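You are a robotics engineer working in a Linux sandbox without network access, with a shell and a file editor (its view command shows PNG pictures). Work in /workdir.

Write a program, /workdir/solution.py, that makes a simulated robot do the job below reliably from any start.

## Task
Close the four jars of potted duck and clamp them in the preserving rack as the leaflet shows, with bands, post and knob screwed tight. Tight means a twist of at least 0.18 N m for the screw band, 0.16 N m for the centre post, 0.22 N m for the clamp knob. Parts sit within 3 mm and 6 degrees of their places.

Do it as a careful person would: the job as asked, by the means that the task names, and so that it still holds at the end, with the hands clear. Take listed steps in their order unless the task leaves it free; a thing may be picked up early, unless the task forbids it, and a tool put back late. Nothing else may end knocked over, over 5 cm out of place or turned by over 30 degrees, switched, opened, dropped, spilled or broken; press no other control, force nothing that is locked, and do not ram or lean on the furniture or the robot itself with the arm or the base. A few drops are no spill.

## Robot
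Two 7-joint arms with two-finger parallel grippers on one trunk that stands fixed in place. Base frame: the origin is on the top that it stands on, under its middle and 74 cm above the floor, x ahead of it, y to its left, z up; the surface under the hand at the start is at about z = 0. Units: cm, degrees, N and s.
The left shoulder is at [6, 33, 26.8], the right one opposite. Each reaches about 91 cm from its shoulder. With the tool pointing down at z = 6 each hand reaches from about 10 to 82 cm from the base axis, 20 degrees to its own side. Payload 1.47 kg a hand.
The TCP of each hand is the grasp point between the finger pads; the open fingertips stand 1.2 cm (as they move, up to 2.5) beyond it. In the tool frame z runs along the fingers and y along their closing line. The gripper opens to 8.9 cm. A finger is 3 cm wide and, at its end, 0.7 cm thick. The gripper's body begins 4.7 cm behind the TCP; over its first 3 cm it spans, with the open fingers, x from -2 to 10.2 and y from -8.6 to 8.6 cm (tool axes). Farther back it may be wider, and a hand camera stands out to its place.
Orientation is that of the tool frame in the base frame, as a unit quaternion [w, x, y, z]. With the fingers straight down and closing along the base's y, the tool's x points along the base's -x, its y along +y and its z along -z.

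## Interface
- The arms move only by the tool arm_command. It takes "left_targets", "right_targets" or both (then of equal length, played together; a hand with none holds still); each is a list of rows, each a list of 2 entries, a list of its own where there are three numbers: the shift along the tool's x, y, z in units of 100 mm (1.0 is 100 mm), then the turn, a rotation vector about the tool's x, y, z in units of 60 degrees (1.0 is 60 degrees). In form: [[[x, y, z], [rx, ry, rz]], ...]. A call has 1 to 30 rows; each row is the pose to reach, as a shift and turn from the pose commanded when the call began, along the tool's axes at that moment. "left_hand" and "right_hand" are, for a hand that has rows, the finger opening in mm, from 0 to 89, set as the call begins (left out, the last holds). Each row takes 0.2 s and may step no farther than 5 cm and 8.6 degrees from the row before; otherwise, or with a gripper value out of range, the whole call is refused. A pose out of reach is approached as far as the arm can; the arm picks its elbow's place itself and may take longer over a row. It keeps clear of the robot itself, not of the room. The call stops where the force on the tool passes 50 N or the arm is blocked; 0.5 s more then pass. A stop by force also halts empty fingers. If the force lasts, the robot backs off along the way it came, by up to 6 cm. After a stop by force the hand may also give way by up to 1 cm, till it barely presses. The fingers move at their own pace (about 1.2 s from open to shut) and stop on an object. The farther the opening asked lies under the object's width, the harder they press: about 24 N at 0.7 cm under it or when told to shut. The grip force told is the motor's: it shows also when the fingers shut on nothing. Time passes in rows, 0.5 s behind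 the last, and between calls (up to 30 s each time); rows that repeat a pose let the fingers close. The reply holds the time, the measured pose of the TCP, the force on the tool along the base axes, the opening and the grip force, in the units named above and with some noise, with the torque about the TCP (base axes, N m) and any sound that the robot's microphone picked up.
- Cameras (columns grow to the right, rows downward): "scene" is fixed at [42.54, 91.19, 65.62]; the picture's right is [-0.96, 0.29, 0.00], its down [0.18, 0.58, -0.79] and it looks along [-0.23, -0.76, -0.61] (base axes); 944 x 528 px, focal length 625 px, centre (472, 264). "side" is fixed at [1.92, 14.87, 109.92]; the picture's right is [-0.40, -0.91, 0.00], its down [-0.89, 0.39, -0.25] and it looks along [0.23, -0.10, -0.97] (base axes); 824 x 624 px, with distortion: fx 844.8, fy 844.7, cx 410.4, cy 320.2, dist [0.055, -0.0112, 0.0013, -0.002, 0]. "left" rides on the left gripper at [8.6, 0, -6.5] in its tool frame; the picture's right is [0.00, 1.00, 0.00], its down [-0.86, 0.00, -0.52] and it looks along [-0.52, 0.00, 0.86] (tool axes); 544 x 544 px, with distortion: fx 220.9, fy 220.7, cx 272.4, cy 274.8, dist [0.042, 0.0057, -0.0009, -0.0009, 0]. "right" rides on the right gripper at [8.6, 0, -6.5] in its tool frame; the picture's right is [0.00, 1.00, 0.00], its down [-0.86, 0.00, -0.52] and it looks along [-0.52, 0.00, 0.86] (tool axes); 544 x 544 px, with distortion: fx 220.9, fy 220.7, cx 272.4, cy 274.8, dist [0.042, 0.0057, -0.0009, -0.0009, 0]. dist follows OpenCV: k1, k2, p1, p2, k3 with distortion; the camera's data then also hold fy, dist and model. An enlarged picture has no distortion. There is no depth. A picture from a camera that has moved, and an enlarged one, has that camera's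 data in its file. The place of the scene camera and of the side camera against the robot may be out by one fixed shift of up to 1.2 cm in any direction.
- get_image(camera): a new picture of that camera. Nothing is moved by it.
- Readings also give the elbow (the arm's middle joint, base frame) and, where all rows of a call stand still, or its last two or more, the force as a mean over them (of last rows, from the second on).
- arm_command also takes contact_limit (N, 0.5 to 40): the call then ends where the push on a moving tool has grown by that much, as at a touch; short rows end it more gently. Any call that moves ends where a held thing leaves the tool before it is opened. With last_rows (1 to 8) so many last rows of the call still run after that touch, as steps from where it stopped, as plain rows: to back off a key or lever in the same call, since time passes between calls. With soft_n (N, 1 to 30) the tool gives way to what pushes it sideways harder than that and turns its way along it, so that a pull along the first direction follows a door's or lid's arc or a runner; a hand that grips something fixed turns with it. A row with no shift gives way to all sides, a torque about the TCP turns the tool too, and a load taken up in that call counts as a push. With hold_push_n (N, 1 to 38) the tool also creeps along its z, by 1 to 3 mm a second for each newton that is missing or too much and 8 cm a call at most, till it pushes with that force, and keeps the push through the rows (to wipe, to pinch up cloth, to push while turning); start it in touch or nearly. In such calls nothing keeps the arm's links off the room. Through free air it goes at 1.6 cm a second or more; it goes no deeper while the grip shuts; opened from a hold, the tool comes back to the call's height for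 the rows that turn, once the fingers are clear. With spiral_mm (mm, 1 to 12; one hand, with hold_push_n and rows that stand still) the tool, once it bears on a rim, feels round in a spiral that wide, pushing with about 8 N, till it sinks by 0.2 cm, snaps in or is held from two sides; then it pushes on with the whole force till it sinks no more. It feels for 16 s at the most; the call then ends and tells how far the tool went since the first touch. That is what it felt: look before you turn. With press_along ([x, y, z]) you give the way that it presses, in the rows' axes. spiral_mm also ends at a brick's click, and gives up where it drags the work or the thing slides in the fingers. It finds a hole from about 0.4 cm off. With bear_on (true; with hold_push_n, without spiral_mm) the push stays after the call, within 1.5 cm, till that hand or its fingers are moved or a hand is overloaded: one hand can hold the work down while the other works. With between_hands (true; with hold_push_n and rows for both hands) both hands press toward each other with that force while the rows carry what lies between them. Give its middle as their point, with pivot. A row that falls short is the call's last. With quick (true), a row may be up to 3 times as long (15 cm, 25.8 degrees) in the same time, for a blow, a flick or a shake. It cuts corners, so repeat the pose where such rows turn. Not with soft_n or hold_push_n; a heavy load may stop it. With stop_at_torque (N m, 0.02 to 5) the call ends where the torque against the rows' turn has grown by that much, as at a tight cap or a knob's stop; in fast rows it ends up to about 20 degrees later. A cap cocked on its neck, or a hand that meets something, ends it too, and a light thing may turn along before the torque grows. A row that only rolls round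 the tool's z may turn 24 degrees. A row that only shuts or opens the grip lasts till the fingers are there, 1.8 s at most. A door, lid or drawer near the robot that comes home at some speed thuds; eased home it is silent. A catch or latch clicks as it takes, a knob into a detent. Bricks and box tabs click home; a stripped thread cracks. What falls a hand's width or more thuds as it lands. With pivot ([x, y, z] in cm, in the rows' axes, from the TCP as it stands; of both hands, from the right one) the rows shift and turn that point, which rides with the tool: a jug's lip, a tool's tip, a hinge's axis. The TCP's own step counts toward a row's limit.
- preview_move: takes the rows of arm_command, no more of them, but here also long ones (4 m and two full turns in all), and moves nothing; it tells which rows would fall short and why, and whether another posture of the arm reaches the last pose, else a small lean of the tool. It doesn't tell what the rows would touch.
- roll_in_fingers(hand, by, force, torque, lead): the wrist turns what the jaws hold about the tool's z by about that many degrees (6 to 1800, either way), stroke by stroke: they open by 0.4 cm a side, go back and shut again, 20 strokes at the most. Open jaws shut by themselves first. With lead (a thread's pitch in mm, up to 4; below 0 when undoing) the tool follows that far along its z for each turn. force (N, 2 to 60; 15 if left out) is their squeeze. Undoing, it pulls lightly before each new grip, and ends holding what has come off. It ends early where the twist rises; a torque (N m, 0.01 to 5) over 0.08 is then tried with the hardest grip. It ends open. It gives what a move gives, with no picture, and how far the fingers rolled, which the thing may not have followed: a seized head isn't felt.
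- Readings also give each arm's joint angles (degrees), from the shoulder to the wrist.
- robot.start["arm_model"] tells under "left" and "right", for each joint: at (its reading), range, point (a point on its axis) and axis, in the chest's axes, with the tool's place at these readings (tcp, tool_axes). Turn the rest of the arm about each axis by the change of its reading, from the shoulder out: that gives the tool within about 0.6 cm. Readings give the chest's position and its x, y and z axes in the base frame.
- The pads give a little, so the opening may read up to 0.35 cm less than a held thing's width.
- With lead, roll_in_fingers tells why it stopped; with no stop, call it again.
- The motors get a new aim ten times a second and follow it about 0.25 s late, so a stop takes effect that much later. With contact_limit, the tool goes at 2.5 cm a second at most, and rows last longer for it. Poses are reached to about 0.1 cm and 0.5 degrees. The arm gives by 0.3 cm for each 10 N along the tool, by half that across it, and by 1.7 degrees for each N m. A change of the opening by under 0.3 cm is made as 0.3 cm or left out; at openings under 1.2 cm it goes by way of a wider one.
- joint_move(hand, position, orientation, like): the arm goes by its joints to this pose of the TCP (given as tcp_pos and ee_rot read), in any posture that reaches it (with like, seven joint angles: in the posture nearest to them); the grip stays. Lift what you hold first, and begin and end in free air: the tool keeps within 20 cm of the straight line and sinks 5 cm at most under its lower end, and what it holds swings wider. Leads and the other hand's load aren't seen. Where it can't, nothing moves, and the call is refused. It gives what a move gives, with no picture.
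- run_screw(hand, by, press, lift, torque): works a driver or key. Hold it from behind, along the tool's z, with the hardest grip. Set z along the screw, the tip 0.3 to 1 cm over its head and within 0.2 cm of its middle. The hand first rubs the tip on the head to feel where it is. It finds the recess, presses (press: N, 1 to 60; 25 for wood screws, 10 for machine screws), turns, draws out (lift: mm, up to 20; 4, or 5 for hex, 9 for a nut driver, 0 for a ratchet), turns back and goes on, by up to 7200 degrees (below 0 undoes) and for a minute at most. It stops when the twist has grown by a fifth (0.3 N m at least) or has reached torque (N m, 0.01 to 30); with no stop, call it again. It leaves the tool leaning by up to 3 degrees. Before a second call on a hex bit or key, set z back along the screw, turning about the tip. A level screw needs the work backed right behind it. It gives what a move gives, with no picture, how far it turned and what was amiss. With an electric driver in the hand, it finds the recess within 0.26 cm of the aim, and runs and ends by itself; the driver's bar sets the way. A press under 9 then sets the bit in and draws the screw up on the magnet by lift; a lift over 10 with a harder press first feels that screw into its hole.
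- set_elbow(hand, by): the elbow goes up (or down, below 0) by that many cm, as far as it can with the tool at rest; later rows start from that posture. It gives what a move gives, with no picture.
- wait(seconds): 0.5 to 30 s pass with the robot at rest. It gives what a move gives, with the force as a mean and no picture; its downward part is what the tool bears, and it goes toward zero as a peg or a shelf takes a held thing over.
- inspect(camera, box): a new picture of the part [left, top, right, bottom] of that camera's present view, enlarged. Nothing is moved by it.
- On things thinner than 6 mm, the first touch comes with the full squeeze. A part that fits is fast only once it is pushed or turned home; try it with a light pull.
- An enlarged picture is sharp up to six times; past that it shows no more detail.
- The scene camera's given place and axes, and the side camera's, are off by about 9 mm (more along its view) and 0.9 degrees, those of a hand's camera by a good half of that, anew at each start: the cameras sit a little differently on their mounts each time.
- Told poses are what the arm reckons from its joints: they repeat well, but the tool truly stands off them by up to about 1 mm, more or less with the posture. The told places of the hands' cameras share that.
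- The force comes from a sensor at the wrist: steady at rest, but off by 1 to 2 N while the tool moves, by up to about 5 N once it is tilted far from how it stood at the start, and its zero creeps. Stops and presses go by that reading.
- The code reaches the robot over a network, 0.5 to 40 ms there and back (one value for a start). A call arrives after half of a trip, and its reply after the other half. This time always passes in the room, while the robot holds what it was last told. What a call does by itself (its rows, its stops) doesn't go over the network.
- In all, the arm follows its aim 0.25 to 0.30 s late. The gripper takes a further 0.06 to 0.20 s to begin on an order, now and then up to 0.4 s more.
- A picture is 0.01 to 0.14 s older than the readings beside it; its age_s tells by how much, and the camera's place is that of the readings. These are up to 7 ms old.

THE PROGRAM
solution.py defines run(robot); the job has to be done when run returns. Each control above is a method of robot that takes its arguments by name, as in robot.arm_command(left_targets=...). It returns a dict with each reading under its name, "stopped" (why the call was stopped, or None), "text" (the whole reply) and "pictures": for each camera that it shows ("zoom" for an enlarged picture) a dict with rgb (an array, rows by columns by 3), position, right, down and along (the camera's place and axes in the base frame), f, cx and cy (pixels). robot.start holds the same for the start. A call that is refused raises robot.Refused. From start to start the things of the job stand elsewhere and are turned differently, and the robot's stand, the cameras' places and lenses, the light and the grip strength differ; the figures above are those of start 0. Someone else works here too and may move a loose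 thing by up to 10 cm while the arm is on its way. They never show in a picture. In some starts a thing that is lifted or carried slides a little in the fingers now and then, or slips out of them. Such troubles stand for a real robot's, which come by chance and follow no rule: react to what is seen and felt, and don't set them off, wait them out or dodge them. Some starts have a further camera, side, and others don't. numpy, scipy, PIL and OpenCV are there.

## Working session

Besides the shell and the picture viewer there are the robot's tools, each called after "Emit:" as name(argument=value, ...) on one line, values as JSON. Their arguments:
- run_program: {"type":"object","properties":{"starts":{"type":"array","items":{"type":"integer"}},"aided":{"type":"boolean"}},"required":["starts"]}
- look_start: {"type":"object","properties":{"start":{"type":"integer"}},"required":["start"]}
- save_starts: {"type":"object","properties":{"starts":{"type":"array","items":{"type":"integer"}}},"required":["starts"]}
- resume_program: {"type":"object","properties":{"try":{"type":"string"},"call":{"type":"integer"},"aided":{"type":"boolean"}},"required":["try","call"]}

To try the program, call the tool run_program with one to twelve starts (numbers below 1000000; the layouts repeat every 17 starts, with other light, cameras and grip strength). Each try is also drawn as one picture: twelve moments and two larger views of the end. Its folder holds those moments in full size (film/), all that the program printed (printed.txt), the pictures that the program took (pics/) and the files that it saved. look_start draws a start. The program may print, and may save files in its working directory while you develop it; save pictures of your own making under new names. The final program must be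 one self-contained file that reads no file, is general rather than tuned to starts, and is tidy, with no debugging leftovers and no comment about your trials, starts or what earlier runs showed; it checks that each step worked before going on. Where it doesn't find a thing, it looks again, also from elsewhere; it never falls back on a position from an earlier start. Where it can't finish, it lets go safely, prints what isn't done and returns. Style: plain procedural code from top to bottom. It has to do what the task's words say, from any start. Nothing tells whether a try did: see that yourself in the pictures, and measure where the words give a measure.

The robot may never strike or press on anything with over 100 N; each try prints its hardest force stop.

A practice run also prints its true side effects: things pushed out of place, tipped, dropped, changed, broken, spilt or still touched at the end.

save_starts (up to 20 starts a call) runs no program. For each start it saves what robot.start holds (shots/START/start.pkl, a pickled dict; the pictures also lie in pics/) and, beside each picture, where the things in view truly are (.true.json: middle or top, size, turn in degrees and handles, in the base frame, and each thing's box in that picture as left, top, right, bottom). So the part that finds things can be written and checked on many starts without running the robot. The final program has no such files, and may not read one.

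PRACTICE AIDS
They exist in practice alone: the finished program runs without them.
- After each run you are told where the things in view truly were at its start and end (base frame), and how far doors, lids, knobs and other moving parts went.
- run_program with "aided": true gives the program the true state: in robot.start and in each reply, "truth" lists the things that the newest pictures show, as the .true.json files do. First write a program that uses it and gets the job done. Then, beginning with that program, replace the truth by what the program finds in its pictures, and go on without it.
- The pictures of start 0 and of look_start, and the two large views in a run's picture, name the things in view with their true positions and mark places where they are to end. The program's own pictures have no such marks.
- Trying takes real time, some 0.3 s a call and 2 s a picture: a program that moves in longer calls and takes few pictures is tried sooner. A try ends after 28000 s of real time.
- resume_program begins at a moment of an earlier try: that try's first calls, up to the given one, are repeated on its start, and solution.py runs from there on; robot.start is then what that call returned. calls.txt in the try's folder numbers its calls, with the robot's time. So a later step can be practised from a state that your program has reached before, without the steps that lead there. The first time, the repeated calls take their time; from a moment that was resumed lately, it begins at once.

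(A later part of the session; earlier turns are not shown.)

```bash
cd /workdir; awk '/^\[ (19[5-9]|2[0-9][0-9]|3[01][0-9])\]/' runs/023_start107/printed.txt | grep -v "TRUTH\|fit#.* \(jar\|lid\|band\|knob\|cross\) " | cut -c1-215 | head -80
```

```text
[ 197] joint l  [36.56, 22.38, 21.95] q [17, -29, 2, 146, 1, 63, 100] gap 2.41 F [-0.1, 0.0, -1.1] Tz -0.01   
[ 197]   fit#121 post [36.56 22.25 14.13] lean 0.1 score 0.81 delta [-0.03 -0.01  0.01  0.01 -0.1   0.  ] 
[ 197]   fit#122 rack [36.49 22.19  0.  ] lean 0.0 score 0.84 delta [-0.1  -0.01  0.    0.   -0.    0.  ] 
[ 204] arm_c l {'contact_limit': 6} [36.48, 22.3, 11.44] q [16, -18, 3, 156, 2, 42, 100] gap 2.41 F [0.1, 0.0, -1.0] Tz 0.01   
[ 204]   fit#123 post [36.45 22.17  3.65] lean 0.2 score 0.78 delta [ 0.01 -0.03  0.03 -0.01 -0.14  0.  ] 
[ 204] >> lower_onto left goal [36.49 22.19  0.66]
[ 205] arm_c l {'contact_limit': 5} [36.52, 22.29, 10.32] q [16, -17, 3, 157, 2, 39, 100] gap 2.41 F [-0.1, 0.1, -1.1] Tz 0.0   
[ 206] arm_c l {'contact_limit': 5} [36.52, 22.28, 10.28] q [16, -16, 4, 157, 1, 39, 101] gap 2.41 F [-0.1, 0.1, -1.1] Tz 0.0   
[ 208] arm_c l {'contact_limit': 4} [36.52, 22.25, 9.58] q [16, -15, 4, 157, 1, 37, 101] gap 2.41 F [-0.3, -0.1, -1.4] Tz -0.01  STOP stopped in row 10 (left hand): the force on the tool changed by as much as was as
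[ 226] arm_c l {'hold_push_n': 6, 'spiral_mm': 3, 'press_along': [-0.002062391854452345, -0.009785859313269519, 0.9999499904981946]} [35.77, 21.88, 8.7] q [16, -15, 5, 159, 2, 36, 101] gap 2.41 F [-1.8, 1.6, 6.7] Tz
[ 226] << lower_onto True
[ 227] arm_c l {'left_hand': 37.0} [35.77, 21.89, 8.7] q [16, -15, 5, 159, 2, 36, 101] gap 3.67 F [0.0, 0.0, 0.1] Tz 0.0   
[ 229] arm_c l  [35.63, 21.92, 15.7] q [15, -25, 5, 154, 3, 51, 100] gap 3.67 F [-0.1, 0.3, 0.0] Tz -0.01   
[ 229]   fit#124 post [35.74 21.86  1.1 ] lean 0.4 score 0.77 delta [ 0.79  0.23  0.04  0.33 -0.13 -0.  ] 
[ 229]   fit#125 post [35.74 21.86  1.1 ] lean 0.4 score 0.77 delta [ 0.79  0.23  0.03  0.33 -0.13 -0.  ] 
[ 229] << set_on False
[ 229] >> pick_up left post [35.74 21.86  1.1 ] lean 0.4 pitch 0
[ 232] joint r  [28.01, -73.99, 35.94] q [-78, -2, 16, 98, 1, 84, 0] gap 8.89 F [0.2, 0.7, 0.6] Tz 0.0   
[ 233] arm_c l  [35.62, 21.95, 22.03] q [15, -31, 5, 146, 3, 64, 100] gap 3.67 F [0.1, 0.1, -0.1] Tz 0.0   
[ 238] joint l  [35.72, 21.96, 22.02] q [22, -30, -1, 146, 0, 64, -122] gap 3.67 F [-0.2, 0.1, 0.0] Tz -0.01   
[ 239] arm_c l {'left_hand': 41.0} [35.72, 21.96, 22.02] q [22, -30, -1, 146, 0, 64, -122] gap 4.07 F [-0.1, 0.1, 0.1] Tz 0.0   
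[ 239]   fit#126 post [35.73 21.8   1.07] lean 0.4 score 0.71 delta [ 0.02  0.05 -0.03  0.   -0.    0.  ] 
[ 242] arm_c l {'contact_limit': 6} [35.74, 21.87, 16.04] q [22, -25, -2, 153, 0, 52, -122] gap 4.07 F [-0.1, 0.2, 0.1] Tz 0.0   
[ 242]   fit#127 post [35.76 21.9   1.04] lean 0.2 score 0.80 delta [-0.04 -0.09 -0.02 -0.41  0.3   0.  ] 
[ 242]   fit#128 post [35.76 21.9   1.04] lean 0.3 score 0.80 delta [-0.03 -0.05 -0.03 -0.09  0.25  0.  ] 
[ 243] arm_c l {'contact_limit': 6} [35.73, 21.87, 16.05] q [22, -25, -1, 153, -1, 52, -121] gap 4.07 F [-0.2, 0.1, 0.2] Tz -0.01   
[ 249] arm_c l {'contact_limit': 5} [35.77, 21.85, 8.64] q [22, -14, -2, 159, -1, 36, -121] gap 4.07 F [0.0, 0.2, 0.2] Tz 0.0   
[ 251] arm_c l {'left_hand': 17.0} [35.78, 21.85, 8.65] q [22, -15, -2, 159, -1, 36, -121] gap 2.48 F [-0.1, 0.1, 0.3] Tz 0.0   
[ 252] arm_c l  [35.68, 21.89, 10.66] q [22, -18, -2, 158, -1, 41, -121] gap 2.48 F [-0.2, 0.0, -10.4] Tz 0.0   
[ 254] arm_c l  [35.74, 21.89, 22.0] q [21, -30, 0, 146, -1, 64, -122] gap 2.48 F [0.0, 0.0, -10.5] Tz 0.0   
[ 254]   fit#129 post [35.8  22.01 14.36] lean 0.3 score 0.84 delta [ 0.08  0.04  0.05 -0.12 -0.01 -0.  ] 
[ 254] << pick_up True
[ 254] >> set_on left
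[ 255] joint r  [28.01, -73.99, 35.95] q [-78, -2, 16, 98, 1, 84, 0] gap 8.89 F [-0.1, 0.5, 0.7] Tz 0.0   
[ 256] joint l  [36.46, 22.14, 21.97] q [20, -28, 0, 145, 0, 64, -138] gap 2.48 F [0.0, 0.1, -10.4] Tz 0.0   
[ 256]   fit#130 post [36.48 22.17 14.33] lean 0.3 score 0.83 delta [-0.05 -0.07 -0.   -0.06  0.34  0.  ] 
[ 256]   fit#131 rack [36.47 21.9   0.  ] lean 0.0 score 0.09 delta [-0.06 -0.28  0.    0.    0.    0.24] 
[ 256] << set_on False
[ 256] >> put_back left
[ 259] joint r  [28.01, -73.99, 35.95] q [-78, -2, 16, 98, 1, 84, 0] gap 8.89 F [0.0, 0.9, 0.8] Tz 0.0   
[ 260] joint l  [35.85, 21.96, 22.46] q [21, -30, -1, 145, 0, 64, -122] gap 2.48 F [-0.1, 0.1, -1.3] Tz -0.01   heard: thud
[ 265] arm_c l {'contact_limit': 5} [35.6, 21.86, 10.18] q [21, -18, 0, 158, -1, 40, -122] gap 2.48 F [-0.1, 0.0, -1.2] Tz 0.0   
[ 269] arm_c l {'contact_limit': 4} [35.64, 21.87, 8.67] q [21, -15, 0, 159, -1, 36, -121] gap 2.48 F [-0.3, 0.9, -1.2] Tz 0.0  STOP stopped in row 17 (left hand): the force on the tool changed by as much as was ask
[ 270] arm_c l {'left_hand': 37.0} [35.66, 21.75, 8.77] q [21, -15, 0, 159, -1, 36, -121] gap 3.71 F [-0.1, 0.1, 0.1] Tz -0.01   
[ 273] arm_c l  [35.57, 21.69, 16.07] q [22, -26, 0, 153, -1, 52, -121] gap 3.71 F [-0.2, 0.2, 0.0] Tz -0.01   
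[ 273] << put_back 
[ 273] >> find_rack_again 
[ 273] joint r  [28.01, -73.99, 35.94] q [-78, -2, 16, 98, 1, 84, 0] gap 8.89 F [0.1, 0.7, 1.0] Tz 0.0   
[ 274] arm_c l  [35.51, 21.76, 22.04] q [22, -30, -1, 146, -1, 64, -121] gap 3.71 F [0.0, 0.1, 0.0] Tz -0.02   
[ 278] joint l  [22.98, 16.02, 43.98] q [44, -49, 6, 123, -6, 96, 47] gap 3.71 F [-0.1, 0.1, 0.2] Tz -0.02   
[ 278] >> look_around left ['rack']
[ 278]   fit#132 rack [35.69 21.91 -0.04] lean 0.1 score 0.90 delta [-0.01 -0.01  0.05 -0.08  0.03 -0.01] 
[ 278]   fit#133 rack [35.69 21.91 -0.04] lean 0.1 score 0.90 delta [-0.01 -0.01  0.05  0.05 -0.06 -0.01] 
[ 278] << look_around 
[ 278] << find_rack_again 
[ 278] >> pick_up right post [35.76 21.9   1.04] lean 0.3 pitch 0
[ 286] joint l  [25.45, 45.03, 42.94] q [-8, -49, -10, 122, -10, 101, 12] gap 3.71 F [-0.1, 0.0, 0.2] Tz -0.01   
[ 288] joint l  [28.07, 73.87, 35.97] q [-51, -2, -10, 98, 0, 84, 0] gap 3.71 F [-0.1, 0.3, 0.0] Tz -0.01   
[ 291] joint r  [31.82, -25.98, 31.94] q [0, -43, 9, 138, 8, 85, -42] gap 8.89 F [-0.3, 0.7, 0.7] Tz 0.0   
[ 293] joint r  [35.64, 21.97, 21.89] q [58, 32, 5, 75, -3, 74, -94] gap 8.89 F [-0.3, 0.8, 0.7] Tz 0.0   
[ 294] arm_c r {'right_hand': 41.0} [35.68, 21.86, 21.99] q [58, 31, 5, 76, -3, 73, -94] gap 4.07 F [-0.4, 0.8, 0.9] Tz 0.0   
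[ 294]   fit#134 post [35.81 21.96  1.08] lean 0.3 score 0.68 delta [-0.05 -0.05  0.04  0.    0.    0.  ] 
[ 298] arm_c r {'contact_limit': 6} [35.73, 21.9, 16.03] q [58, 33, 5, 82, -4, 64, -94] gap 4.07 F [-0.2, 0.8, 1.1] Tz 0.0   
[ 298]   fit#135 post [35.82 21.92  1.06] lean 0.1 score 0.78 delta [-0.01  0.05 -0.01  0.13 -0.19 -0.  ] 
[ 298]   fit#136 post [35.82 21.92  1.06] lean 0.1 score 0.78 delta [-0.04  0.03 -0.01  0.04  0.07 -0.  ] 
[ 299] arm_c r {'contact_limit': 6} [35.86, 21.99, 16.08] q [57, 34, 5, 81, -3, 65, -94] gap 4.07 F [-0.2, 0.8, 1.0] Tz 0.0   
[ 304] arm_c r {'contact_limit': 5} [35.82, 21.89, 8.7] q [57, 38, 6, 86, -5, 55, -93] gap 4.07 F [-0.3, 1.0, 0.9] Tz 0.0   
[ 306] arm_c r {'right_hand': 17.0} [35.8, 21.86, 8.69] q [57, 39, 6, 86, -5, 56, -93] gap 2.48 F [-0.6, 0.4, 0.9] Tz 0.01   
[ 307] arm_c r  [35.8, 21.9, 10.77] q [57, 37, 6, 85, -5, 58, -93] gap 2.48 F [-0.4, 0.6, -0.1] Tz 0.0   
[ 309] arm_c r  [35.79, 21.83, 22.0] q [58, 32, 5, 75, -3, 74, -94] gap 2.48 F [-0.3, 0.8, 0.2] Tz -0.01   
[ 309]   fit#137 post [35.79 21.83 14.35] lean 0.3 score 0.85 delta [-0.03  0.03  0.04 -0.1   0.45  0.  ] 
[ 309] << pick_up True
[ 309] >> set_on right
[ 311] joint r  [35.67, 21.96, 21.98] q [64, 32, -3, 74, 1, 74, -39] gap 2.48 F [-0.4, 0.5, -0.1] Tz 0.0   
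[ 311]   fit#138 post [35.69 21.99 14.35] lean 0.3 score 0.81 delta [-0.06  0.    0.02  0.08 -0.26 -0.  ] 
[ 311]   fit#139 rack [35.66 21.66  0.01] lean 0.0 score 0.83 delta [-0.07 -0.24  0.01  0.   -0.    0.05] 
[ 318] arm_c r {'contact_limit': 6} [35.67, 21.62, 11.2] q [63, 36, -2, 86, 1, 58, -39] gap 2.48 F [-0.4, 0.9, -0.2] Tz 0.0   
[ 318]   fit#140 post [35.7  21.72  3.54] lean 0.4 score 0.75 delta [-0.02 -0.   -0.03 -0.08  0.25 -0.  ] 
[ 318] >> lower_onto right goal [35.66 21.66  0.67]
[ 319] arm_c r {'contact_limit': 5} [35.58, 21.6, 10.24] q [63, 37, -2, 86, 1, 57, -39] gap 2.48 F [-0.3, 0.6, -0.3] Tz 0.0   
```

```bash
cd /workdir; awk '/^\[ (53[5-9]|5[4-6][0-9]|570)\]/' runs/023_start105/printed.txt | cut -c1-200 | tail -14; echo; awk '/^\[ (49[0-9]|50[0-9]|51[0-8])\]/' runs/023_start106/printed.txt | cut -c1-200 | tail -14; echo;  awk '/^\[ (97[5-9]|98[0-9])\]/' runs/023_start102/printed.txt | cut -c1-200 | head -14
```

```text
[ 543] >> lower_onto left goal [35.11  6.13  0.66]
[ 545] arm_c l {'contact_limit': 5} [35.17, 6.07, 8.17] q [36, 1, 7, 143, 0, 37, -92] gap 5.21 F [-0.1, -0.3, -2.2] Tz 0.02   
[ 546] arm_c l {'contact_limit': 5} [35.08, 6.04, 8.13] q [36, 1, 7, 143, 1, 36, -93] gap 5.21 F [-0.2, -0.6, -2.1] Tz 0.01   
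[ 549] arm_c l {'contact_limit': 4} [35.12, 6.02, 7.39] q [36, 2, 7, 143, 1, 35, -93] gap 5.21 F [-0.3, -0.4, -2.3] Tz 0.02  STOP stopped in row 10 (left hand): the force on the tool changed by as muc
[ 567] arm_c l {'hold_push_n': 6, 'spiral_mm': 3, 'press_along': [-0.01185511789600665, -0.002736719757296169, 0.9999259805328801]} [34.92, 6.23, 6.25] q [35, 3, 8, 145, 1, 32, -92] gap 5.16 F [2.8, -
[ 567] << lower_onto True
[ 569] arm_c l {'left_hand': 64.0} [34.9, 6.26, 6.25] q [35, 3, 8, 145, 1, 32, -92] gap 6.45 F [-0.1, -0.6, -0.5] Tz 0.01   
[ 570] arm_c l  [34.83, 6.36, 11.26] q [34, -4, 8, 143, 3, 41, -93] gap 6.45 F [0.1, -0.3, -0.6] Tz 0.01   
[ 570]   fit#147 jar [34.89  6.23  0.66] lean 0.1 score 0.81 delta [-0.04 -0.24 -0.   -0.05  0.07 -0.  ] 
[ 570]   fit#148 jar [34.89  6.23  0.66] lean 0.1 score 0.81 delta [-0.04 -0.24 -0.   -0.05  0.07 -0.  ] 
[ 570] << set_on True
[ 570] << install 
[ 570] >> install jar
[ 570] >> pick_up left jar [23.76 40.21  1.04] lean 0.4 pitch 20

[ 491] >> lower_onto left goal [30.36 11.93  0.67]
[ 493] arm_c l {'contact_limit': 5} [30.36, 12.02, 8.08] q [40, -12, 0, 158, 0, 35, 109] gap 5.19 F [-0.5, -0.4, -2.0] Tz 0.01   
[ 494] arm_c l {'contact_limit': 5} [30.4, 12.04, 8.14] q [40, -13, 0, 158, 1, 35, 107] gap 5.19 F [-0.3, -0.3, -2.2] Tz 0.01   
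[ 496] arm_c l {'contact_limit': 4} [30.4, 12.04, 7.34] q [40, -11, 0, 158, 1, 33, 108] gap 5.19 F [-0.6, -0.2, -2.3] Tz 0.01  STOP stopped in row 10 (left hand): the force on the tool changed by as m
[ 514] arm_c l {'hold_push_n': 6, 'spiral_mm': 3, 'press_along': [0.005554967199717058, -0.0010550441300182043, 0.9999840144828789]} [30.2, 12.21, 6.28] q [38, -10, 2, 159, 1, 31, 111] gap 5.19 F [-1.
[ 514] << lower_onto True
[ 516] arm_c l {'left_hand': 64.0} [30.32, 12.02, 6.48] q [38, -10, 2, 159, 1, 30, 111] gap 6.44 F [-0.8, 0.0, -0.1] Tz 0.01   
[ 517] arm_c l  [30.26, 12.05, 11.82] q [38, -19, 3, 156, 2, 43, 110] gap 6.44 F [-0.6, -0.4, -0.2] Tz 0.01   
[ 517]   fit#163 jar [30.19 12.06  0.64] lean 0.5 score 0.83 delta [ 0.18 -0.11 -0.03  0.39 -0.26  0.  ] 
[ 517]   fit#164 jar [30.19 12.06  0.64] lean 0.5 score 0.83 delta [ 0.18 -0.11 -0.03  0.39 -0.26  0.  ] 
[ 517] << set_on True
[ 517] << install 
[ 517] >> install jar
[ 517] >> pick_up left jar [29.62 34.64  0.95] lean 0.1 pitch 10

[ 975] arm_c r {'contact_limit': 6} [28.01, -8.76, 6.53] q [50, -9, -2, 158, -2, 30, 34] gap 6.71 F [0.4, 0.2, 0.3] Tz 0.01   
[ 975]   fit#233 band [28.24 -8.67  0.94] lean 0.5 score 0.86 delta [ 0.03  0.07  0.21 -0.2   0.19  0.  ] 
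[ 975]   fit#234 band [28.24 -8.67  0.94] lean 0.5 score 0.86 delta [ 0.05  0.07  0.21 -0.02 -0.46 -0.  ] 
[ 976] arm_c r {'contact_limit': 6} [28.21, -8.76, 6.79] q [50, -9, -3, 157, -1, 31, 33] gap 6.71 F [0.7, 0.2, 0.1] Tz 0.02   
[ 978] arm_c r {'contact_limit': 5} [28.21, -8.61, 3.9] q [50, -3, -2, 158, -1, 25, 34] gap 6.71 F [0.2, 0.4, 0.2] Tz 0.01   
[ 980] arm_c r {'right_hand': 43.0} [28.2, -8.62, 3.9] q [50, -3, -2, 158, -1, 25, 34] gap 5.07 F [0.7, 0.2, 0.3] Tz 0.01   
[ 982] arm_c r  [28.22, -8.64, 5.91] q [50, -7, -2, 157, -1, 30, 34] gap 5.07 F [0.3, 0.5, -0.6] Tz 0.01   
[ 983] arm_c r  [28.16, -8.64, 18.65] q [51, -25, -3, 148, -2, 57, 35] gap 4.33 F [0.1, 0.5, -0.3] Tz 0.01  STOP stopped in row 5 (right hand): the held thing left the tool; the commanded pose is now 
[ 983] << pick_up False
[ 984] arm_c r  [28.15, -8.68, 22.03] q [51, -27, -3, 144, -2, 63, 34] gap 4.33 F [0.4, 0.4, 0.2] Tz 0.0   
[ 985] arm_c r  [28.13, -8.67, 27.99] q [51, -29, -2, 136, -2, 74, 34] gap 4.33 F [0.3, 0.2, 0.2] Tz 0.0   
[ 985] >> look_around right ['band']
[ 985]   fit#235 band [27.75 -5.59  0.59] lean 0.4 score 0.89 delta [ 0.3  -0.08  0.28 -1.78 -8.39  0.  ] 
[ 985]   fit#236 band [27.75 -5.59  0.58] lean 0.4 score 0.90 delta [ 0.02 -0.01  0.24  0.35  0.01  0.  ] 
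```

```bash
cd /workdir; ls; cat build.sh; wc -l dev/main.py; sed -n 1,420p dev/main.py
```

```text
build.sh
dev
montage.py
pics
runs
shots
solution.py
start0
v
#!/bin/sh
cd /workdir && cat dev/main.py dev/trace.py > solution.py && python3 -c "import ast;ast.parse(open('solution.py').read())" && echo built
1180 dev/main.py
"""Closes four jars of potted duck and clamps them in the preserving rack.

Lengths are in cm and angles in degrees. A pose is a 4 x 4 matrix; a part's own frame has its
origin in the middle of its underside and z along its axis.
"""
import cv2
import numpy as np
from numpy.linalg import inv, norm
from scipy.optimize import least_squares
from scipy.spatial.transform import Rotation

X, Y, Z = 0, 1, 2
OTHER = {"left": "right", "right": "left"}
SIDE = {"left": 1, "right": -1}

# The arms.
SHOULDER = {"left": np.array([6.0, 33.0, 26.8]), "right": np.array([6.0, -33.0, 26.8])}
JOINT_SIGN = {"left": np.array([-1, 1, -1, 1, -1, 1, -1]), "right": np.ones(7)}
JOINT_LOW = np.array([-171, -80, -171, 30, -171, -90, -170])
JOINT_HIGH = np.array([171, 114, 171, 177, 171, 174, 170])
UPPER_ARM = np.array([5.25, 0, 29.3])
FOREARM = np.array([-7.75, 0, 34.25])
WRIST = np.array([-7.6, 0, 24.7])
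FLANGE = np.diag([-1.0, -1.0, 1.0])
HOVER = 22
BLOCKED = 100

# The rack.
PLATE = 0.66
RINGS = [(4.3, 4.3), (-4.3, 4.3), (-4.3, -4.3), (4.3, -4.3)]
HOLES = [(1.4 * i, 1.4 * j) for i in range(-6, 7) for j in range(-6, 7) if 1.2 < np.hypot(i, j) < 6.4]
CROSS_ARM = np.array([(0.3, 1.8), (4.88, 6.37), (6.37, 4.88), (1.8, 0.3)])
CROSS_EDGES = [[(*start * flip, 0.33), (*end * flip, 0.33)] for start, end in zip(CROSS_ARM, CROSS_ARM[1:])
               for flip in ((1, 1), (1, -1), (-1, 1), (-1, -1))]

# How things look. circles: (x, y, radius, height); walls: (radius, low, high) of cylinders whose
# sides show; opaque: (x, y, inner radius, outer radius, low, high) of tubes that hide edges;
# face: (radius, height) of a ring on the top face, where the colour is taken.
LOOKS = {
    "rack": dict(
        circles=[(0, 0, 9.75, PLATE)] + [(x, y, r, 2.06) for x, y in RINGS for r in (2.86, 2.98)]
        + [(x, y, 0.17, PLATE) for x, y in HOLES],
        opaque=[(x, y, 2.69, 2.98, PLATE, 2) for x, y in RINGS], face=(9.3, PLATE)),
    "leaflet": dict(
        lines=[[(0, -21.4, 0.2), (0, 21.4, 0.2)]] + [[(0, y, 0.2), (6, y, 9)] for y in (-21.4, 0, 21.4)],
        face=(0, 0)),
    "cross": dict(
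        circles=[(0, 0, 0.33, 1.8), (0, 0, 1.68, 1.75)], lines=CROSS_EDGES,
        opaque=[(0, 0, -1, 1.68, 0, 1.75)], face=(1.0, 1.8)),
    "knob": dict(
        circles=[(0, 0, 0.32, 2.1), (0, 0, 1.85, 2.1), (0, 0, 1.87, 0.7)],
        opaque=[(0, 0, -1, 1.85, 0.7, 2.1)], face=(1.1, 2.1)),
    "band": dict(
        circles=[(0, 0, 1.576, 2.1), (0, 0, 2.548, 2.04), (0, 0, 2.55, 0.08)], walls=[(2.545, 0, 2)],
        opaque=[(0, 0, 1.58, 2.5, 1.8, 2.04), (0, 0, 2.25, 2.54, 0, 2)], face=(2.05, 2.1)),
    "jar": dict(
        circles=[(0, 0, 1.92, 6.2), (0, 0, 1.94, 7.2), (0, 0, 2.245, 7.2), (0, 0, 2.245, 5.8),
                 (0, 0, 2.45, 4.92), (0, 0, 2.6, 0.15)], walls=[(2.59, 0.3, 5.2)],
        opaque=[(0, 0, -1, 2.44, 0, 4.92), (0, 0, -1, 2.24, 4.92, 5.8), (0, 0, -1, 1.92, 5.8, 6.2)],
        face=(1.2, 6.2)),
    "lid": dict(
        circles=[(0, 0, 2.217, 1.25), (0, 0, 2.235, 0.8), (0, 0, 1.868, 0.8), (0, 0, 1.75, 0),
                 (0, 0, 2.25, 0.64)],
        opaque=[(0, 0, 1.8, 2.25, 0, 0.78)], face=(1.0, 1.3)),
    "post": dict(
        circles=[(0, 0, 1.21, 8), (0, 0, 0.2, 11), (0, 0, 0.29, 8), (0, 0, 1.245, 5.1), (0, 0, 0.91, 1.45),
                 (0, 0, 0.9, 0)], walls=[(0.9, 0, 5.1), (1.245, 5.1, 8), (0.29, 8, 11)],
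        opaque=[(0, 0, -1, 0.9, 0, 5.1), (0, 0, -1, 1.22, 5.1, 8), (0, 0, -1, 0.29, 8, 10.9)], face=(0.8, 8)),
}

# How parts are handled. body: (radius, low, high) of the cylinders that they fill; width and at: the width
# and the height at which they are gripped; bite: how far the fingertips reach past that; slant: the steepest
# grip; entry and rest: how far over its final place a part first meets its seat, and how far over it it
# rests before it is screwed; tight: the twist asked for (N m); sure: the score that a picture has to give.
PARTS = {
    "rack": dict(count=1, body=[(9.8, 0, 0.7), (9.1, 0, 2.1)], sure=0.45),
    "post": dict(count=1, body=[(1.25, 0, 8), (0.3, 8, 11)], width=2.5, at=6.4, bite=1.2, slant=60,
                 entry=1.45, rest=0.4, tight=0.16, sure=0.55),
    "jar": dict(count=4, body=[(2.6, 0, 7.2)], width=5.2, at=4.4, bite=1, slant=60, entry=1.45, rest=0, sure=0.5),
    "lid": dict(count=4, body=[(2.25, 0, 1.3)], width=4.5, at=1, bite=0.25, slant=45, entry=0.65, rest=0, sure=0.55),
    "band": dict(count=4, body=[(2.55, 0, 2.1)], width=5.1, at=1.3, bite=0.6, slant=30,
                 entry=1.85, rest=0.55, tight=0.18, sure=0.65),
    "cross": dict(count=1, body=[(8, 0, 0.5), (1.7, 0, 1.8)], width=3.4, at=1.2, bite=0.5, slant=20,
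                  entry=2.9, rest=0, sure=0.6),
    "knob": dict(count=1, body=[(1.9, 0, 2.1)], width=3.8, at=1.4, bite=0.6, slant=30,
                 entry=1.1, rest=0.7, tight=0.22, sure=0.6),
    "leaflet": dict(count=1, body=[], sure=0.55),
}
PITCHES = (0, 10, -10, 20, -20, 30, -30, 45, -45, 60, -60)
STROKE = 30
DIRECTIONS = 12

rig = {}
things = []


# ---------------------------------------------------------------- poses

def spin(axis, degrees):
    """Rotation matrices about a coordinate axis."""
    angle = np.radians(degrees)
    i, j = (axis + 1) % 3, (axis + 2) % 3
    matrix = np.zeros(np.shape(angle) + (3, 3))
    matrix[..., axis, axis] = 1
    matrix[..., i, i] = matrix[..., j, j] = np.cos(angle)
    matrix[..., j, i] = np.sin(angle)
    matrix[..., i, j] = -np.sin(angle)
    return matrix


def frame(position=(0, 0, 0), rotation=np.eye(3)):
    position = np.asarray(position, float)
    pose = np.zeros(np.broadcast_shapes(position.shape[:-1], rotation.shape[:-2]) + (4, 4))
    pose[..., :3, :3], pose[..., :3, 3], pose[..., 3, 3] = rotation, position, 1
    return pose


def up(distance):
    return frame([0, 0, distance])


def turned(degrees, axis=Z):
    return frame(rotation=spin(axis, degrees))


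def pointing(position, yaw, pitch=0):
    """A tool pose with the fingers down, the camera toward yaw and the fingers swung that way by pitch."""
    return frame(position, spin(Z, yaw) @ spin(X, 180) @ spin(Y, pitch))


def nudge(steps):
    """Poses from shifts and rotation vectors."""
    steps = np.asarray(steps, float)
    return frame(steps[..., :3], Rotation.from_rotvec(steps[..., 3:], degrees=True).as_matrix())


def carry(pose, points):
    return points @ np.swapaxes(pose[..., :3, :3], -1, -2) + pose[..., None, :3, 3]


def lean(pose):
    """The angle between a pose's z and the vertical."""
    return np.degrees(np.arccos(np.clip(pose[..., Z, Z], -1, 1)))


def bearing(origin, target):
    return np.degrees(np.arctan2(target[Y] - origin[Y], target[X] - origin[X]))


def upright(pose):
    return frame(pose[:3, 3], spin(Z, bearing((0, 0), pose[:3, X])))


def top(thing):
    return carry(thing["pose"], np.array([[0, 0, LOOKS[thing["kind"]]["face"][1]]]))[0]


# ---------------------------------------------------------------- the arms' geometry

def forward(hand, joints):
    """The tool's pose and the balls (x, y, z, radius) that fill the arm, from its joint angles."""
    joints = np.asarray(joints) * JOINT_SIGN[hand]
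    links = [spin(Z, joints[..., 0])]
    for k in range(1, 7):
        links.append(links[-1] @ spin(Y if k % 2 else Z, joints[..., k]))
    elbow = SHOULDER[hand] + links[2] @ UPPER_ARM
    wrist = elbow + links[3] @ FOREARM
    centres = [elbow, SHOULDER[hand] + links[2] @ [0, 0, 21], wrist, wrist + links[5] @ [-7.6, 0, 3]]
    centres += [elbow + links[3] @ [-7.75, 0, length] for length in (5, 12, 19, 26)]
    centres = np.stack(centres, -2)
    radii = np.broadcast_to([7, 6, 6, 4.8, 5, 5, 5, 5.5], centres.shape[:-1])
    return frame(wrist + links[5] @ WRIST, links[6] @ FLANGE), np.concatenate([centres, radii[..., None]], -1)


def postures(hand, pose):
    """All the joint angles, in steps of the last joint, that bring the tool to a pose."""
    q7 = np.tile(np.arange(-170, 170, 1.5), 4)
    wrist_branch, shoulder_branch = np.repeat([[1, 1, -1, -1], [1, -1, 1, -1]], len(q7) // 4, axis=1)
    link6 = pose[:3, :3] @ FLANGE @ spin(Z, -q7)
    span = pose[:3, 3] - link6 @ WRIST - SHOULDER[hand]
    upper, fore = norm(UPPER_ARM), norm(FOREARM)
    straight = np.arccos(UPPER_ARM @ FOREARM / (upper * fore))
    with np.errstate(invalid="ignore"):
        q4 = np.degrees(straight + np.arccos(((span ** 2).sum(1) - upper ** 2 - fore ** 2) / (2 * upper * fore)))
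        span4 = spin(Y, -q4) @ UPPER_ARM + FOREARM
        span6 = np.einsum("nji,nj->ni", link6, span)
        sin5 = -span6[:, Y] / span4[:, X]
        cos5 = wrist_branch * np.sqrt(1 - sin5 ** 2)
    q5 = np.degrees(np.arctan2(sin5, cos5))
    q6 = np.degrees(np.arctan2(span4[:, X] * cos5, span4[:, Z]) - np.arctan2(span6[:, X], span6[:, Z]))
    q6 = (q6 + 180) % 360 - 180
    link3 = link6 @ spin(Y, -q6) @ spin(Z, -q5) @ spin(Y, -q4)
    q2 = shoulder_branch * np.degrees(np.arccos(np.clip(link3[:, Z, Z], -1, 1)))
    q1 = np.degrees(np.arctan2(shoulder_branch * link3[:, Y, Z], shoulder_branch * link3[:, X, Z]))
    q3 = np.degrees(np.arctan2(shoulder_branch * link3[:, Z, Y], -shoulder_branch * link3[:, Z, X]))
    joints = np.stack([q1, q2, q3, q4, q5, q6, q7], 1) * JOINT_SIGN[hand]
    return joints[((joints > JOINT_LOW) & (joints < JOINT_HIGH)).all(1)]


def finger_length(gap):
    """How far the fingertips stand beyond the TCP at an opening."""
    return np.sqrt(5.5 ** 2 - (gap / 2 - 0.9) ** 2) - 3.0


def gripper(gap):
    """The balls that fill the gripper, in the tool's frame."""
    half, tip = gap / 2, finger_length(gap)
    finger = [(x, half + 0.35, tip - 0.4, 0.4) for x in (-1.1, 0, 1.1)]
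    finger += [(x, half + out, tip - back, out) for x in (-0.85, 0.85) for out, back in ((0.55, 1.6), (0.7, 3))]
    finger += [(0, half + 1.4, tip - 4.3, 1.1), (0, half + 2.2, -3.8, 1.2), (0, half + 3, -5.6, 1.4),
               (0, 4.6, -7.5, 1.7), (0, 2.5, -6.6, 2.2), (0, 1.5, -9.5, 3.1), (-3.6, 0.8, -9.2, 1.7)]
    body = [(0, 0, -6.6, 2.2), (0, 0, -13, 3.9), (0, 0, -17, 4.2), (8.6, 0, -6.7, 1.8), (6, 0, -8.5, 1.2)]
    return np.array(finger + [(x, -y, z, r) for x, y, z, r in finger] + body)


def placed(poses, balls):
    """Balls carried to each of the poses."""
    centres = carry(poses, balls[:, :3])
    return np.concatenate([centres, np.broadcast_to(balls[:, 3:], centres.shape[:-1] + (1,))], -1)


# ---------------------------------------------------------------- keeping clear

def obstacles(hand, skip=(), other_joints=None):
    """What an arm must keep clear of, as poses and sizes (half x, half y, radius, low, high, rounding)."""
    blocks = [(frame(), (200, 200, 0, -9, 0, 0)), (frame([78, 0, 0]), (10, 200, 0, 0, 200, 0)),
              (frame(), (0, 0, 2.2, 0, 150, 0)), (frame(), (0, 0, 5, 0, 10, 0)),
              (frame([-2.5, 0, 0]), (10.5, 3, 0, 9.5, 14, 0))]
    for shoulder in SHOULDER.values():
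        base = frame([*shoulder[:2], 0])
        blocks += [(base, (0, 0, 6.4, 0, 2, 0)), (base, (0, 0, 5, 0, 20, 0)), (base, (0, 0, 7.5, 20, 34, 0))]
    for thing in things:
        if thing["kind"] == "leaflet":
            blocks.append((thing["pose"] @ turned(34, Y) @ frame([5, 0, 0]), (5, 21.5, 0, 0, 31, 0)))
        elif not any(thing is skipped for skipped in skip):
            blocks += [(thing["pose"], (0, 0, *body, 0)) for body in PARTS[thing["kind"]]["body"]]
    other_tool, other_arm = forward(OTHER[hand], rig["parked"][OTHER[hand]] if other_joints is None else other_joints)
    upper_arm = np.linspace([*SHOULDER[OTHER[hand]], 14], [*other_arm[0, :3], 12], 4)
    for ball in np.r_[upper_arm, other_arm[2:] + (0, 0, 0, 1.5), placed(other_tool, gripper(5.2))]:
        blocks.append((frame(ball[:3]), (0, 0, 0, 0, 0, ball[3])))
    return inv(np.array([pose for pose, _ in blocks])), np.array([size for _, size in blocks], float)


def crowding(balls, around, margin):
    """A cost for each set of balls that grows as they come within the margin of obstacles."""
    frames, sizes = around
    sets = len(balls)
    balls = balls.reshape(-1, 4)
    local, sizes = carry(frames, balls[:, :3]), sizes[:, None]
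    flat = norm(np.maximum(np.abs(local[..., :2]) - sizes[..., :2], 0), axis=-1) - sizes[..., 2]
    tall = np.maximum(sizes[..., 3] - local[..., Z], local[..., Z] - sizes[..., 4])
    room = np.hypot(np.maximum(flat, 0), np.maximum(tall, 0)) - sizes[..., 5] - balls[:, 3]
    room = room.reshape(len(frames), sets, -1).min(2)
    return 4 * (np.clip(1 - room / margin, 0, 2) ** 2).max(0) + (np.clip(1 - room / margin, 0, 2) ** 2).sum(0) \
        + BLOCKED * (room.min(0) < -0.1)


def strain(hand, joints, around):
    """A cost for each posture: low with the elbow up, the joints off their limits and the arm in the clear."""
    poses, balls = forward(hand, joints)
    slack = np.minimum(joints - JOINT_LOW, JOINT_HIGH - joints)
    aside = joints[:, 0] * JOINT_SIGN[hand][0] - bearing(SHOULDER[hand], poses[0, :3, 3])
    return (0.015 * (np.abs(joints[:, 2]) + np.abs(joints[:, 4]) + np.abs(aside)) + 6 * (joints[:, 5] < 10)
            + 3 * (np.clip(1 - slack / 18, 0, 1) ** 2).sum(1) + crowding(balls, around, 5))


def hovering(pose):
    raised = pose.copy()
    raised[..., Z, 3] = np.maximum(pose[..., Z, 3], HOVER)
    return raised


def best_way(hand, ways, gap, around, bias=0, roll=0, limit=BLOCKED):
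    """Chooses among ways, each a list of tool poses from a hover inward.

    Returns the cost, the index of the way and the joint angles along it. With roll, the last joint has
    to be able to turn that far clockwise.
    """
    ways = np.asarray(ways)
    costs = bias + crowding(placed(ways, gripper(gap)), around, 2)
    best = (limit, None, None)
    for index in np.argsort(costs):
        if costs[index] >= best[0]:
            break
        inner, outer = postures(hand, ways[index, -1]), postures(hand, ways[index, 0])
        inner = inner[np.abs(inner[:, 6] + JOINT_SIGN[hand][6] * roll) < JOINT_HIGH[6] - 10 * (roll > 0)]
        if len(inner) and len(outer):
            apart = norm(inner[:, None] - outer, axis=2)
            outer = outer[apart.argmin(1)]
            total = costs[index] + strain(hand, inner, around) + 0.5 * strain(hand, outer, around) \
                + BLOCKED * (apart.min(1) > 90)
            k = total.argmin()
            if total[k] < best[0]:
                best = (total[k], index, (outer[k], inner[k]))
    return best


def route(hand, target):
    """The postures to pass on the way to a target posture."""
    start = np.array(rig["now"][hand + "_joint angles"])
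    around = obstacles(hand, other_joints=rig["now"][OTHER[hand] + "_joint angles"])
    balls = gripper(rig["now"][hand + "_finger_gap"])
    if rig["held"][hand]:
        part, grip = rig["held"][hand]
        load = [(0, 0, height, radius) for radius, low, high in PARTS[part["kind"]]["body"] for height in (low, high)]
        balls = np.concatenate([balls, placed(inv(grip), np.array(load))])
    halfway = forward(hand, (start + target) / 2)[0]
    middle = forward(hand, np.array([start, target]))[0][:, :3, 3].mean(0)
    routes = [[start, target]]
    for x, z in ((middle[X], middle[Z] + 3), (middle[X] + 8, middle[Z] + 3), (36, 30), (30, 38)):
        options = postures(hand, frame([x, middle[Y], z], halfway[:3, :3]))
        if len(options):
            routes.append([start, options[norm(options - (start + target) / 2, axis=1).argmin()], target])
    costs = []
    for stops in routes:
        poses, arm = forward(hand, np.linspace(stops[:-1], stops[1:], 13))
        tips = poses[..., :3, 3]
        bulge = norm(tips - np.linspace(tips[0], tips[-1], 13), axis=-1).max()
        costs.append(len(stops) + 20 * (bulge > 17) + crowding(arm[None], around, 4)[0]
                     + crowding(placed(poses, balls)[None], around, 4)[0])
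    return routes[int(np.argmin(costs))][1:]


# ---------------------------------------------------------------- moving

def order(control, **arguments):
    """Calls one of the robot's moving controls and returns why it stopped, if it did."""
    rig["now"] = getattr(rig["robot"], control)(**arguments)
    return rig["now"]["stopped"]


def tool(hand):
    w, x, y, z = rig["now"][hand + "_ee_rot"]
    return frame(rig["now"][hand + "_tcp_pos"], Rotation.from_quat([x, y, z, w]).as_matrix())


def steer(hand, steps, **options):
    """Moves the tool through steps, each a shift and a rotation vector from its present aim."""
    rows = [[(step[:3] / 10).tolist(), (step[3:] / 60).tolist()] for step in np.asarray(steps, float)]
    return order("arm_command", **{hand + "_targets": rows}, **options)


def as_step(pose):
    return np.r_[pose[:3, 3], Rotation.from_matrix(pose[:3, :3]).as_rotvec(degrees=True)]


def glide(hand, goal, pace=3.5, **options):
    """Moves the tool to a pose in a straight line."""
    step = as_step(inv(tool(hand)) @ goal)
    count = int(min(max(norm(step[:3]) / pace, norm(step[3:]) / 7), 29)) + 1
    return steer(hand, np.linspace(0, 1, count + 1)[1:, None] * step, **options)


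def set_gap(hand, gap):
    """Drives the fingers to an opening and returns the one that they reach."""
    steer(hand, np.zeros((1, 6)), **{hand + "_hand": round(10 * gap, 1)})
    return rig["now"][hand + "_finger_gap"]


def rise(hand):
    if tool(hand)[Z, 3] < HOVER - 2:
        glide(hand, hovering(tool(hand)))


def swing(hand, joints):
    """Moves an arm by its joints to a posture and returns why it stopped, if it did."""
    pose = forward(hand, joints)[0]
    x, y, z, w = Rotation.from_matrix(pose[:3, :3]).as_quat().tolist()
    return order("joint_move", hand=hand, position=pose[:3, 3].tolist(), orientation=[w, x, y, z], like=joints.tolist())


def travel(hand, joints):
    """Takes an arm through free air to a posture; tells whether it got there."""
    rise(hand)
    if np.abs(joints - rig["now"][hand + "_joint angles"]).max() < 4:
        return True
    for _ in range(3):
        try:
            return not any(swing(hand, stop) for stop in route(hand, joints))
        except rig["robot"].Refused:
            outward = np.array([36, 16 * SIDE[hand], HOVER + 4]) - tool(hand)[:3, 3]
            if glide(hand, frame(outward * min(1, 8 / norm(outward))) @ tool(hand), 2):
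                break
    return False


def park(hand):
    return travel(hand, rig["parked"][hand])


def bring(hand, joints):
    """Parks the other arm and takes this one to a posture."""
    park(OTHER[hand])
    return travel(hand, joints)


def rest_posture(hand, pose):
    options = postures(hand, pose)
    return options[strain(hand, options, (inv(frame())[None], np.zeros((1, 6)))).argmin()]


# ---------------------------------------------------------------- pictures

def camera_pose(shot):
    return frame(shot["position"], np.stack([shot["right"], shot["down"], shot["along"]], 1))


def edge_distances(rgb):
    """For each direction of an edge, how far each pixel is from an edge that runs that way."""
    soft = cv2.GaussianBlur(np.sqrt(rgb.astype(np.float32) + 10), (0, 0), 1.3)
    across, down = cv2.Sobel(soft, -1, 1, 0), cv2.Sobel(soft, -1, 0, 1)
    channel = np.argmax(across ** 2 + down ** 2, 2)[..., None]
    across, down = (200 * np.take_along_axis(slope, channel, 2)[..., 0] for slope in (across, down))
    floor = np.clip(2 * np.median(np.hypot(across, down)), 50, 120)
    edges = cv2.Canny(across.astype(np.int16), down.astype(np.int16), floor, 2 * floor, L2gradient=True) > 0
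    direction = np.arctan2(across, -down) / np.pi * DIRECTIONS
    distances = np.zeros((DIRECTIONS,) + edges.shape, np.float16)
    for k in range(DIRECTIONS):
        alike = np.abs((direction - k + DIRECTIONS / 2) % DIRECTIONS - DIRECTIONS / 2) < 1.1
        distances[k] = np.minimum(cv2.distanceTransform((~(edges & alike)).astype(np.uint8), cv2.DIST_L2, 5), 250)
```

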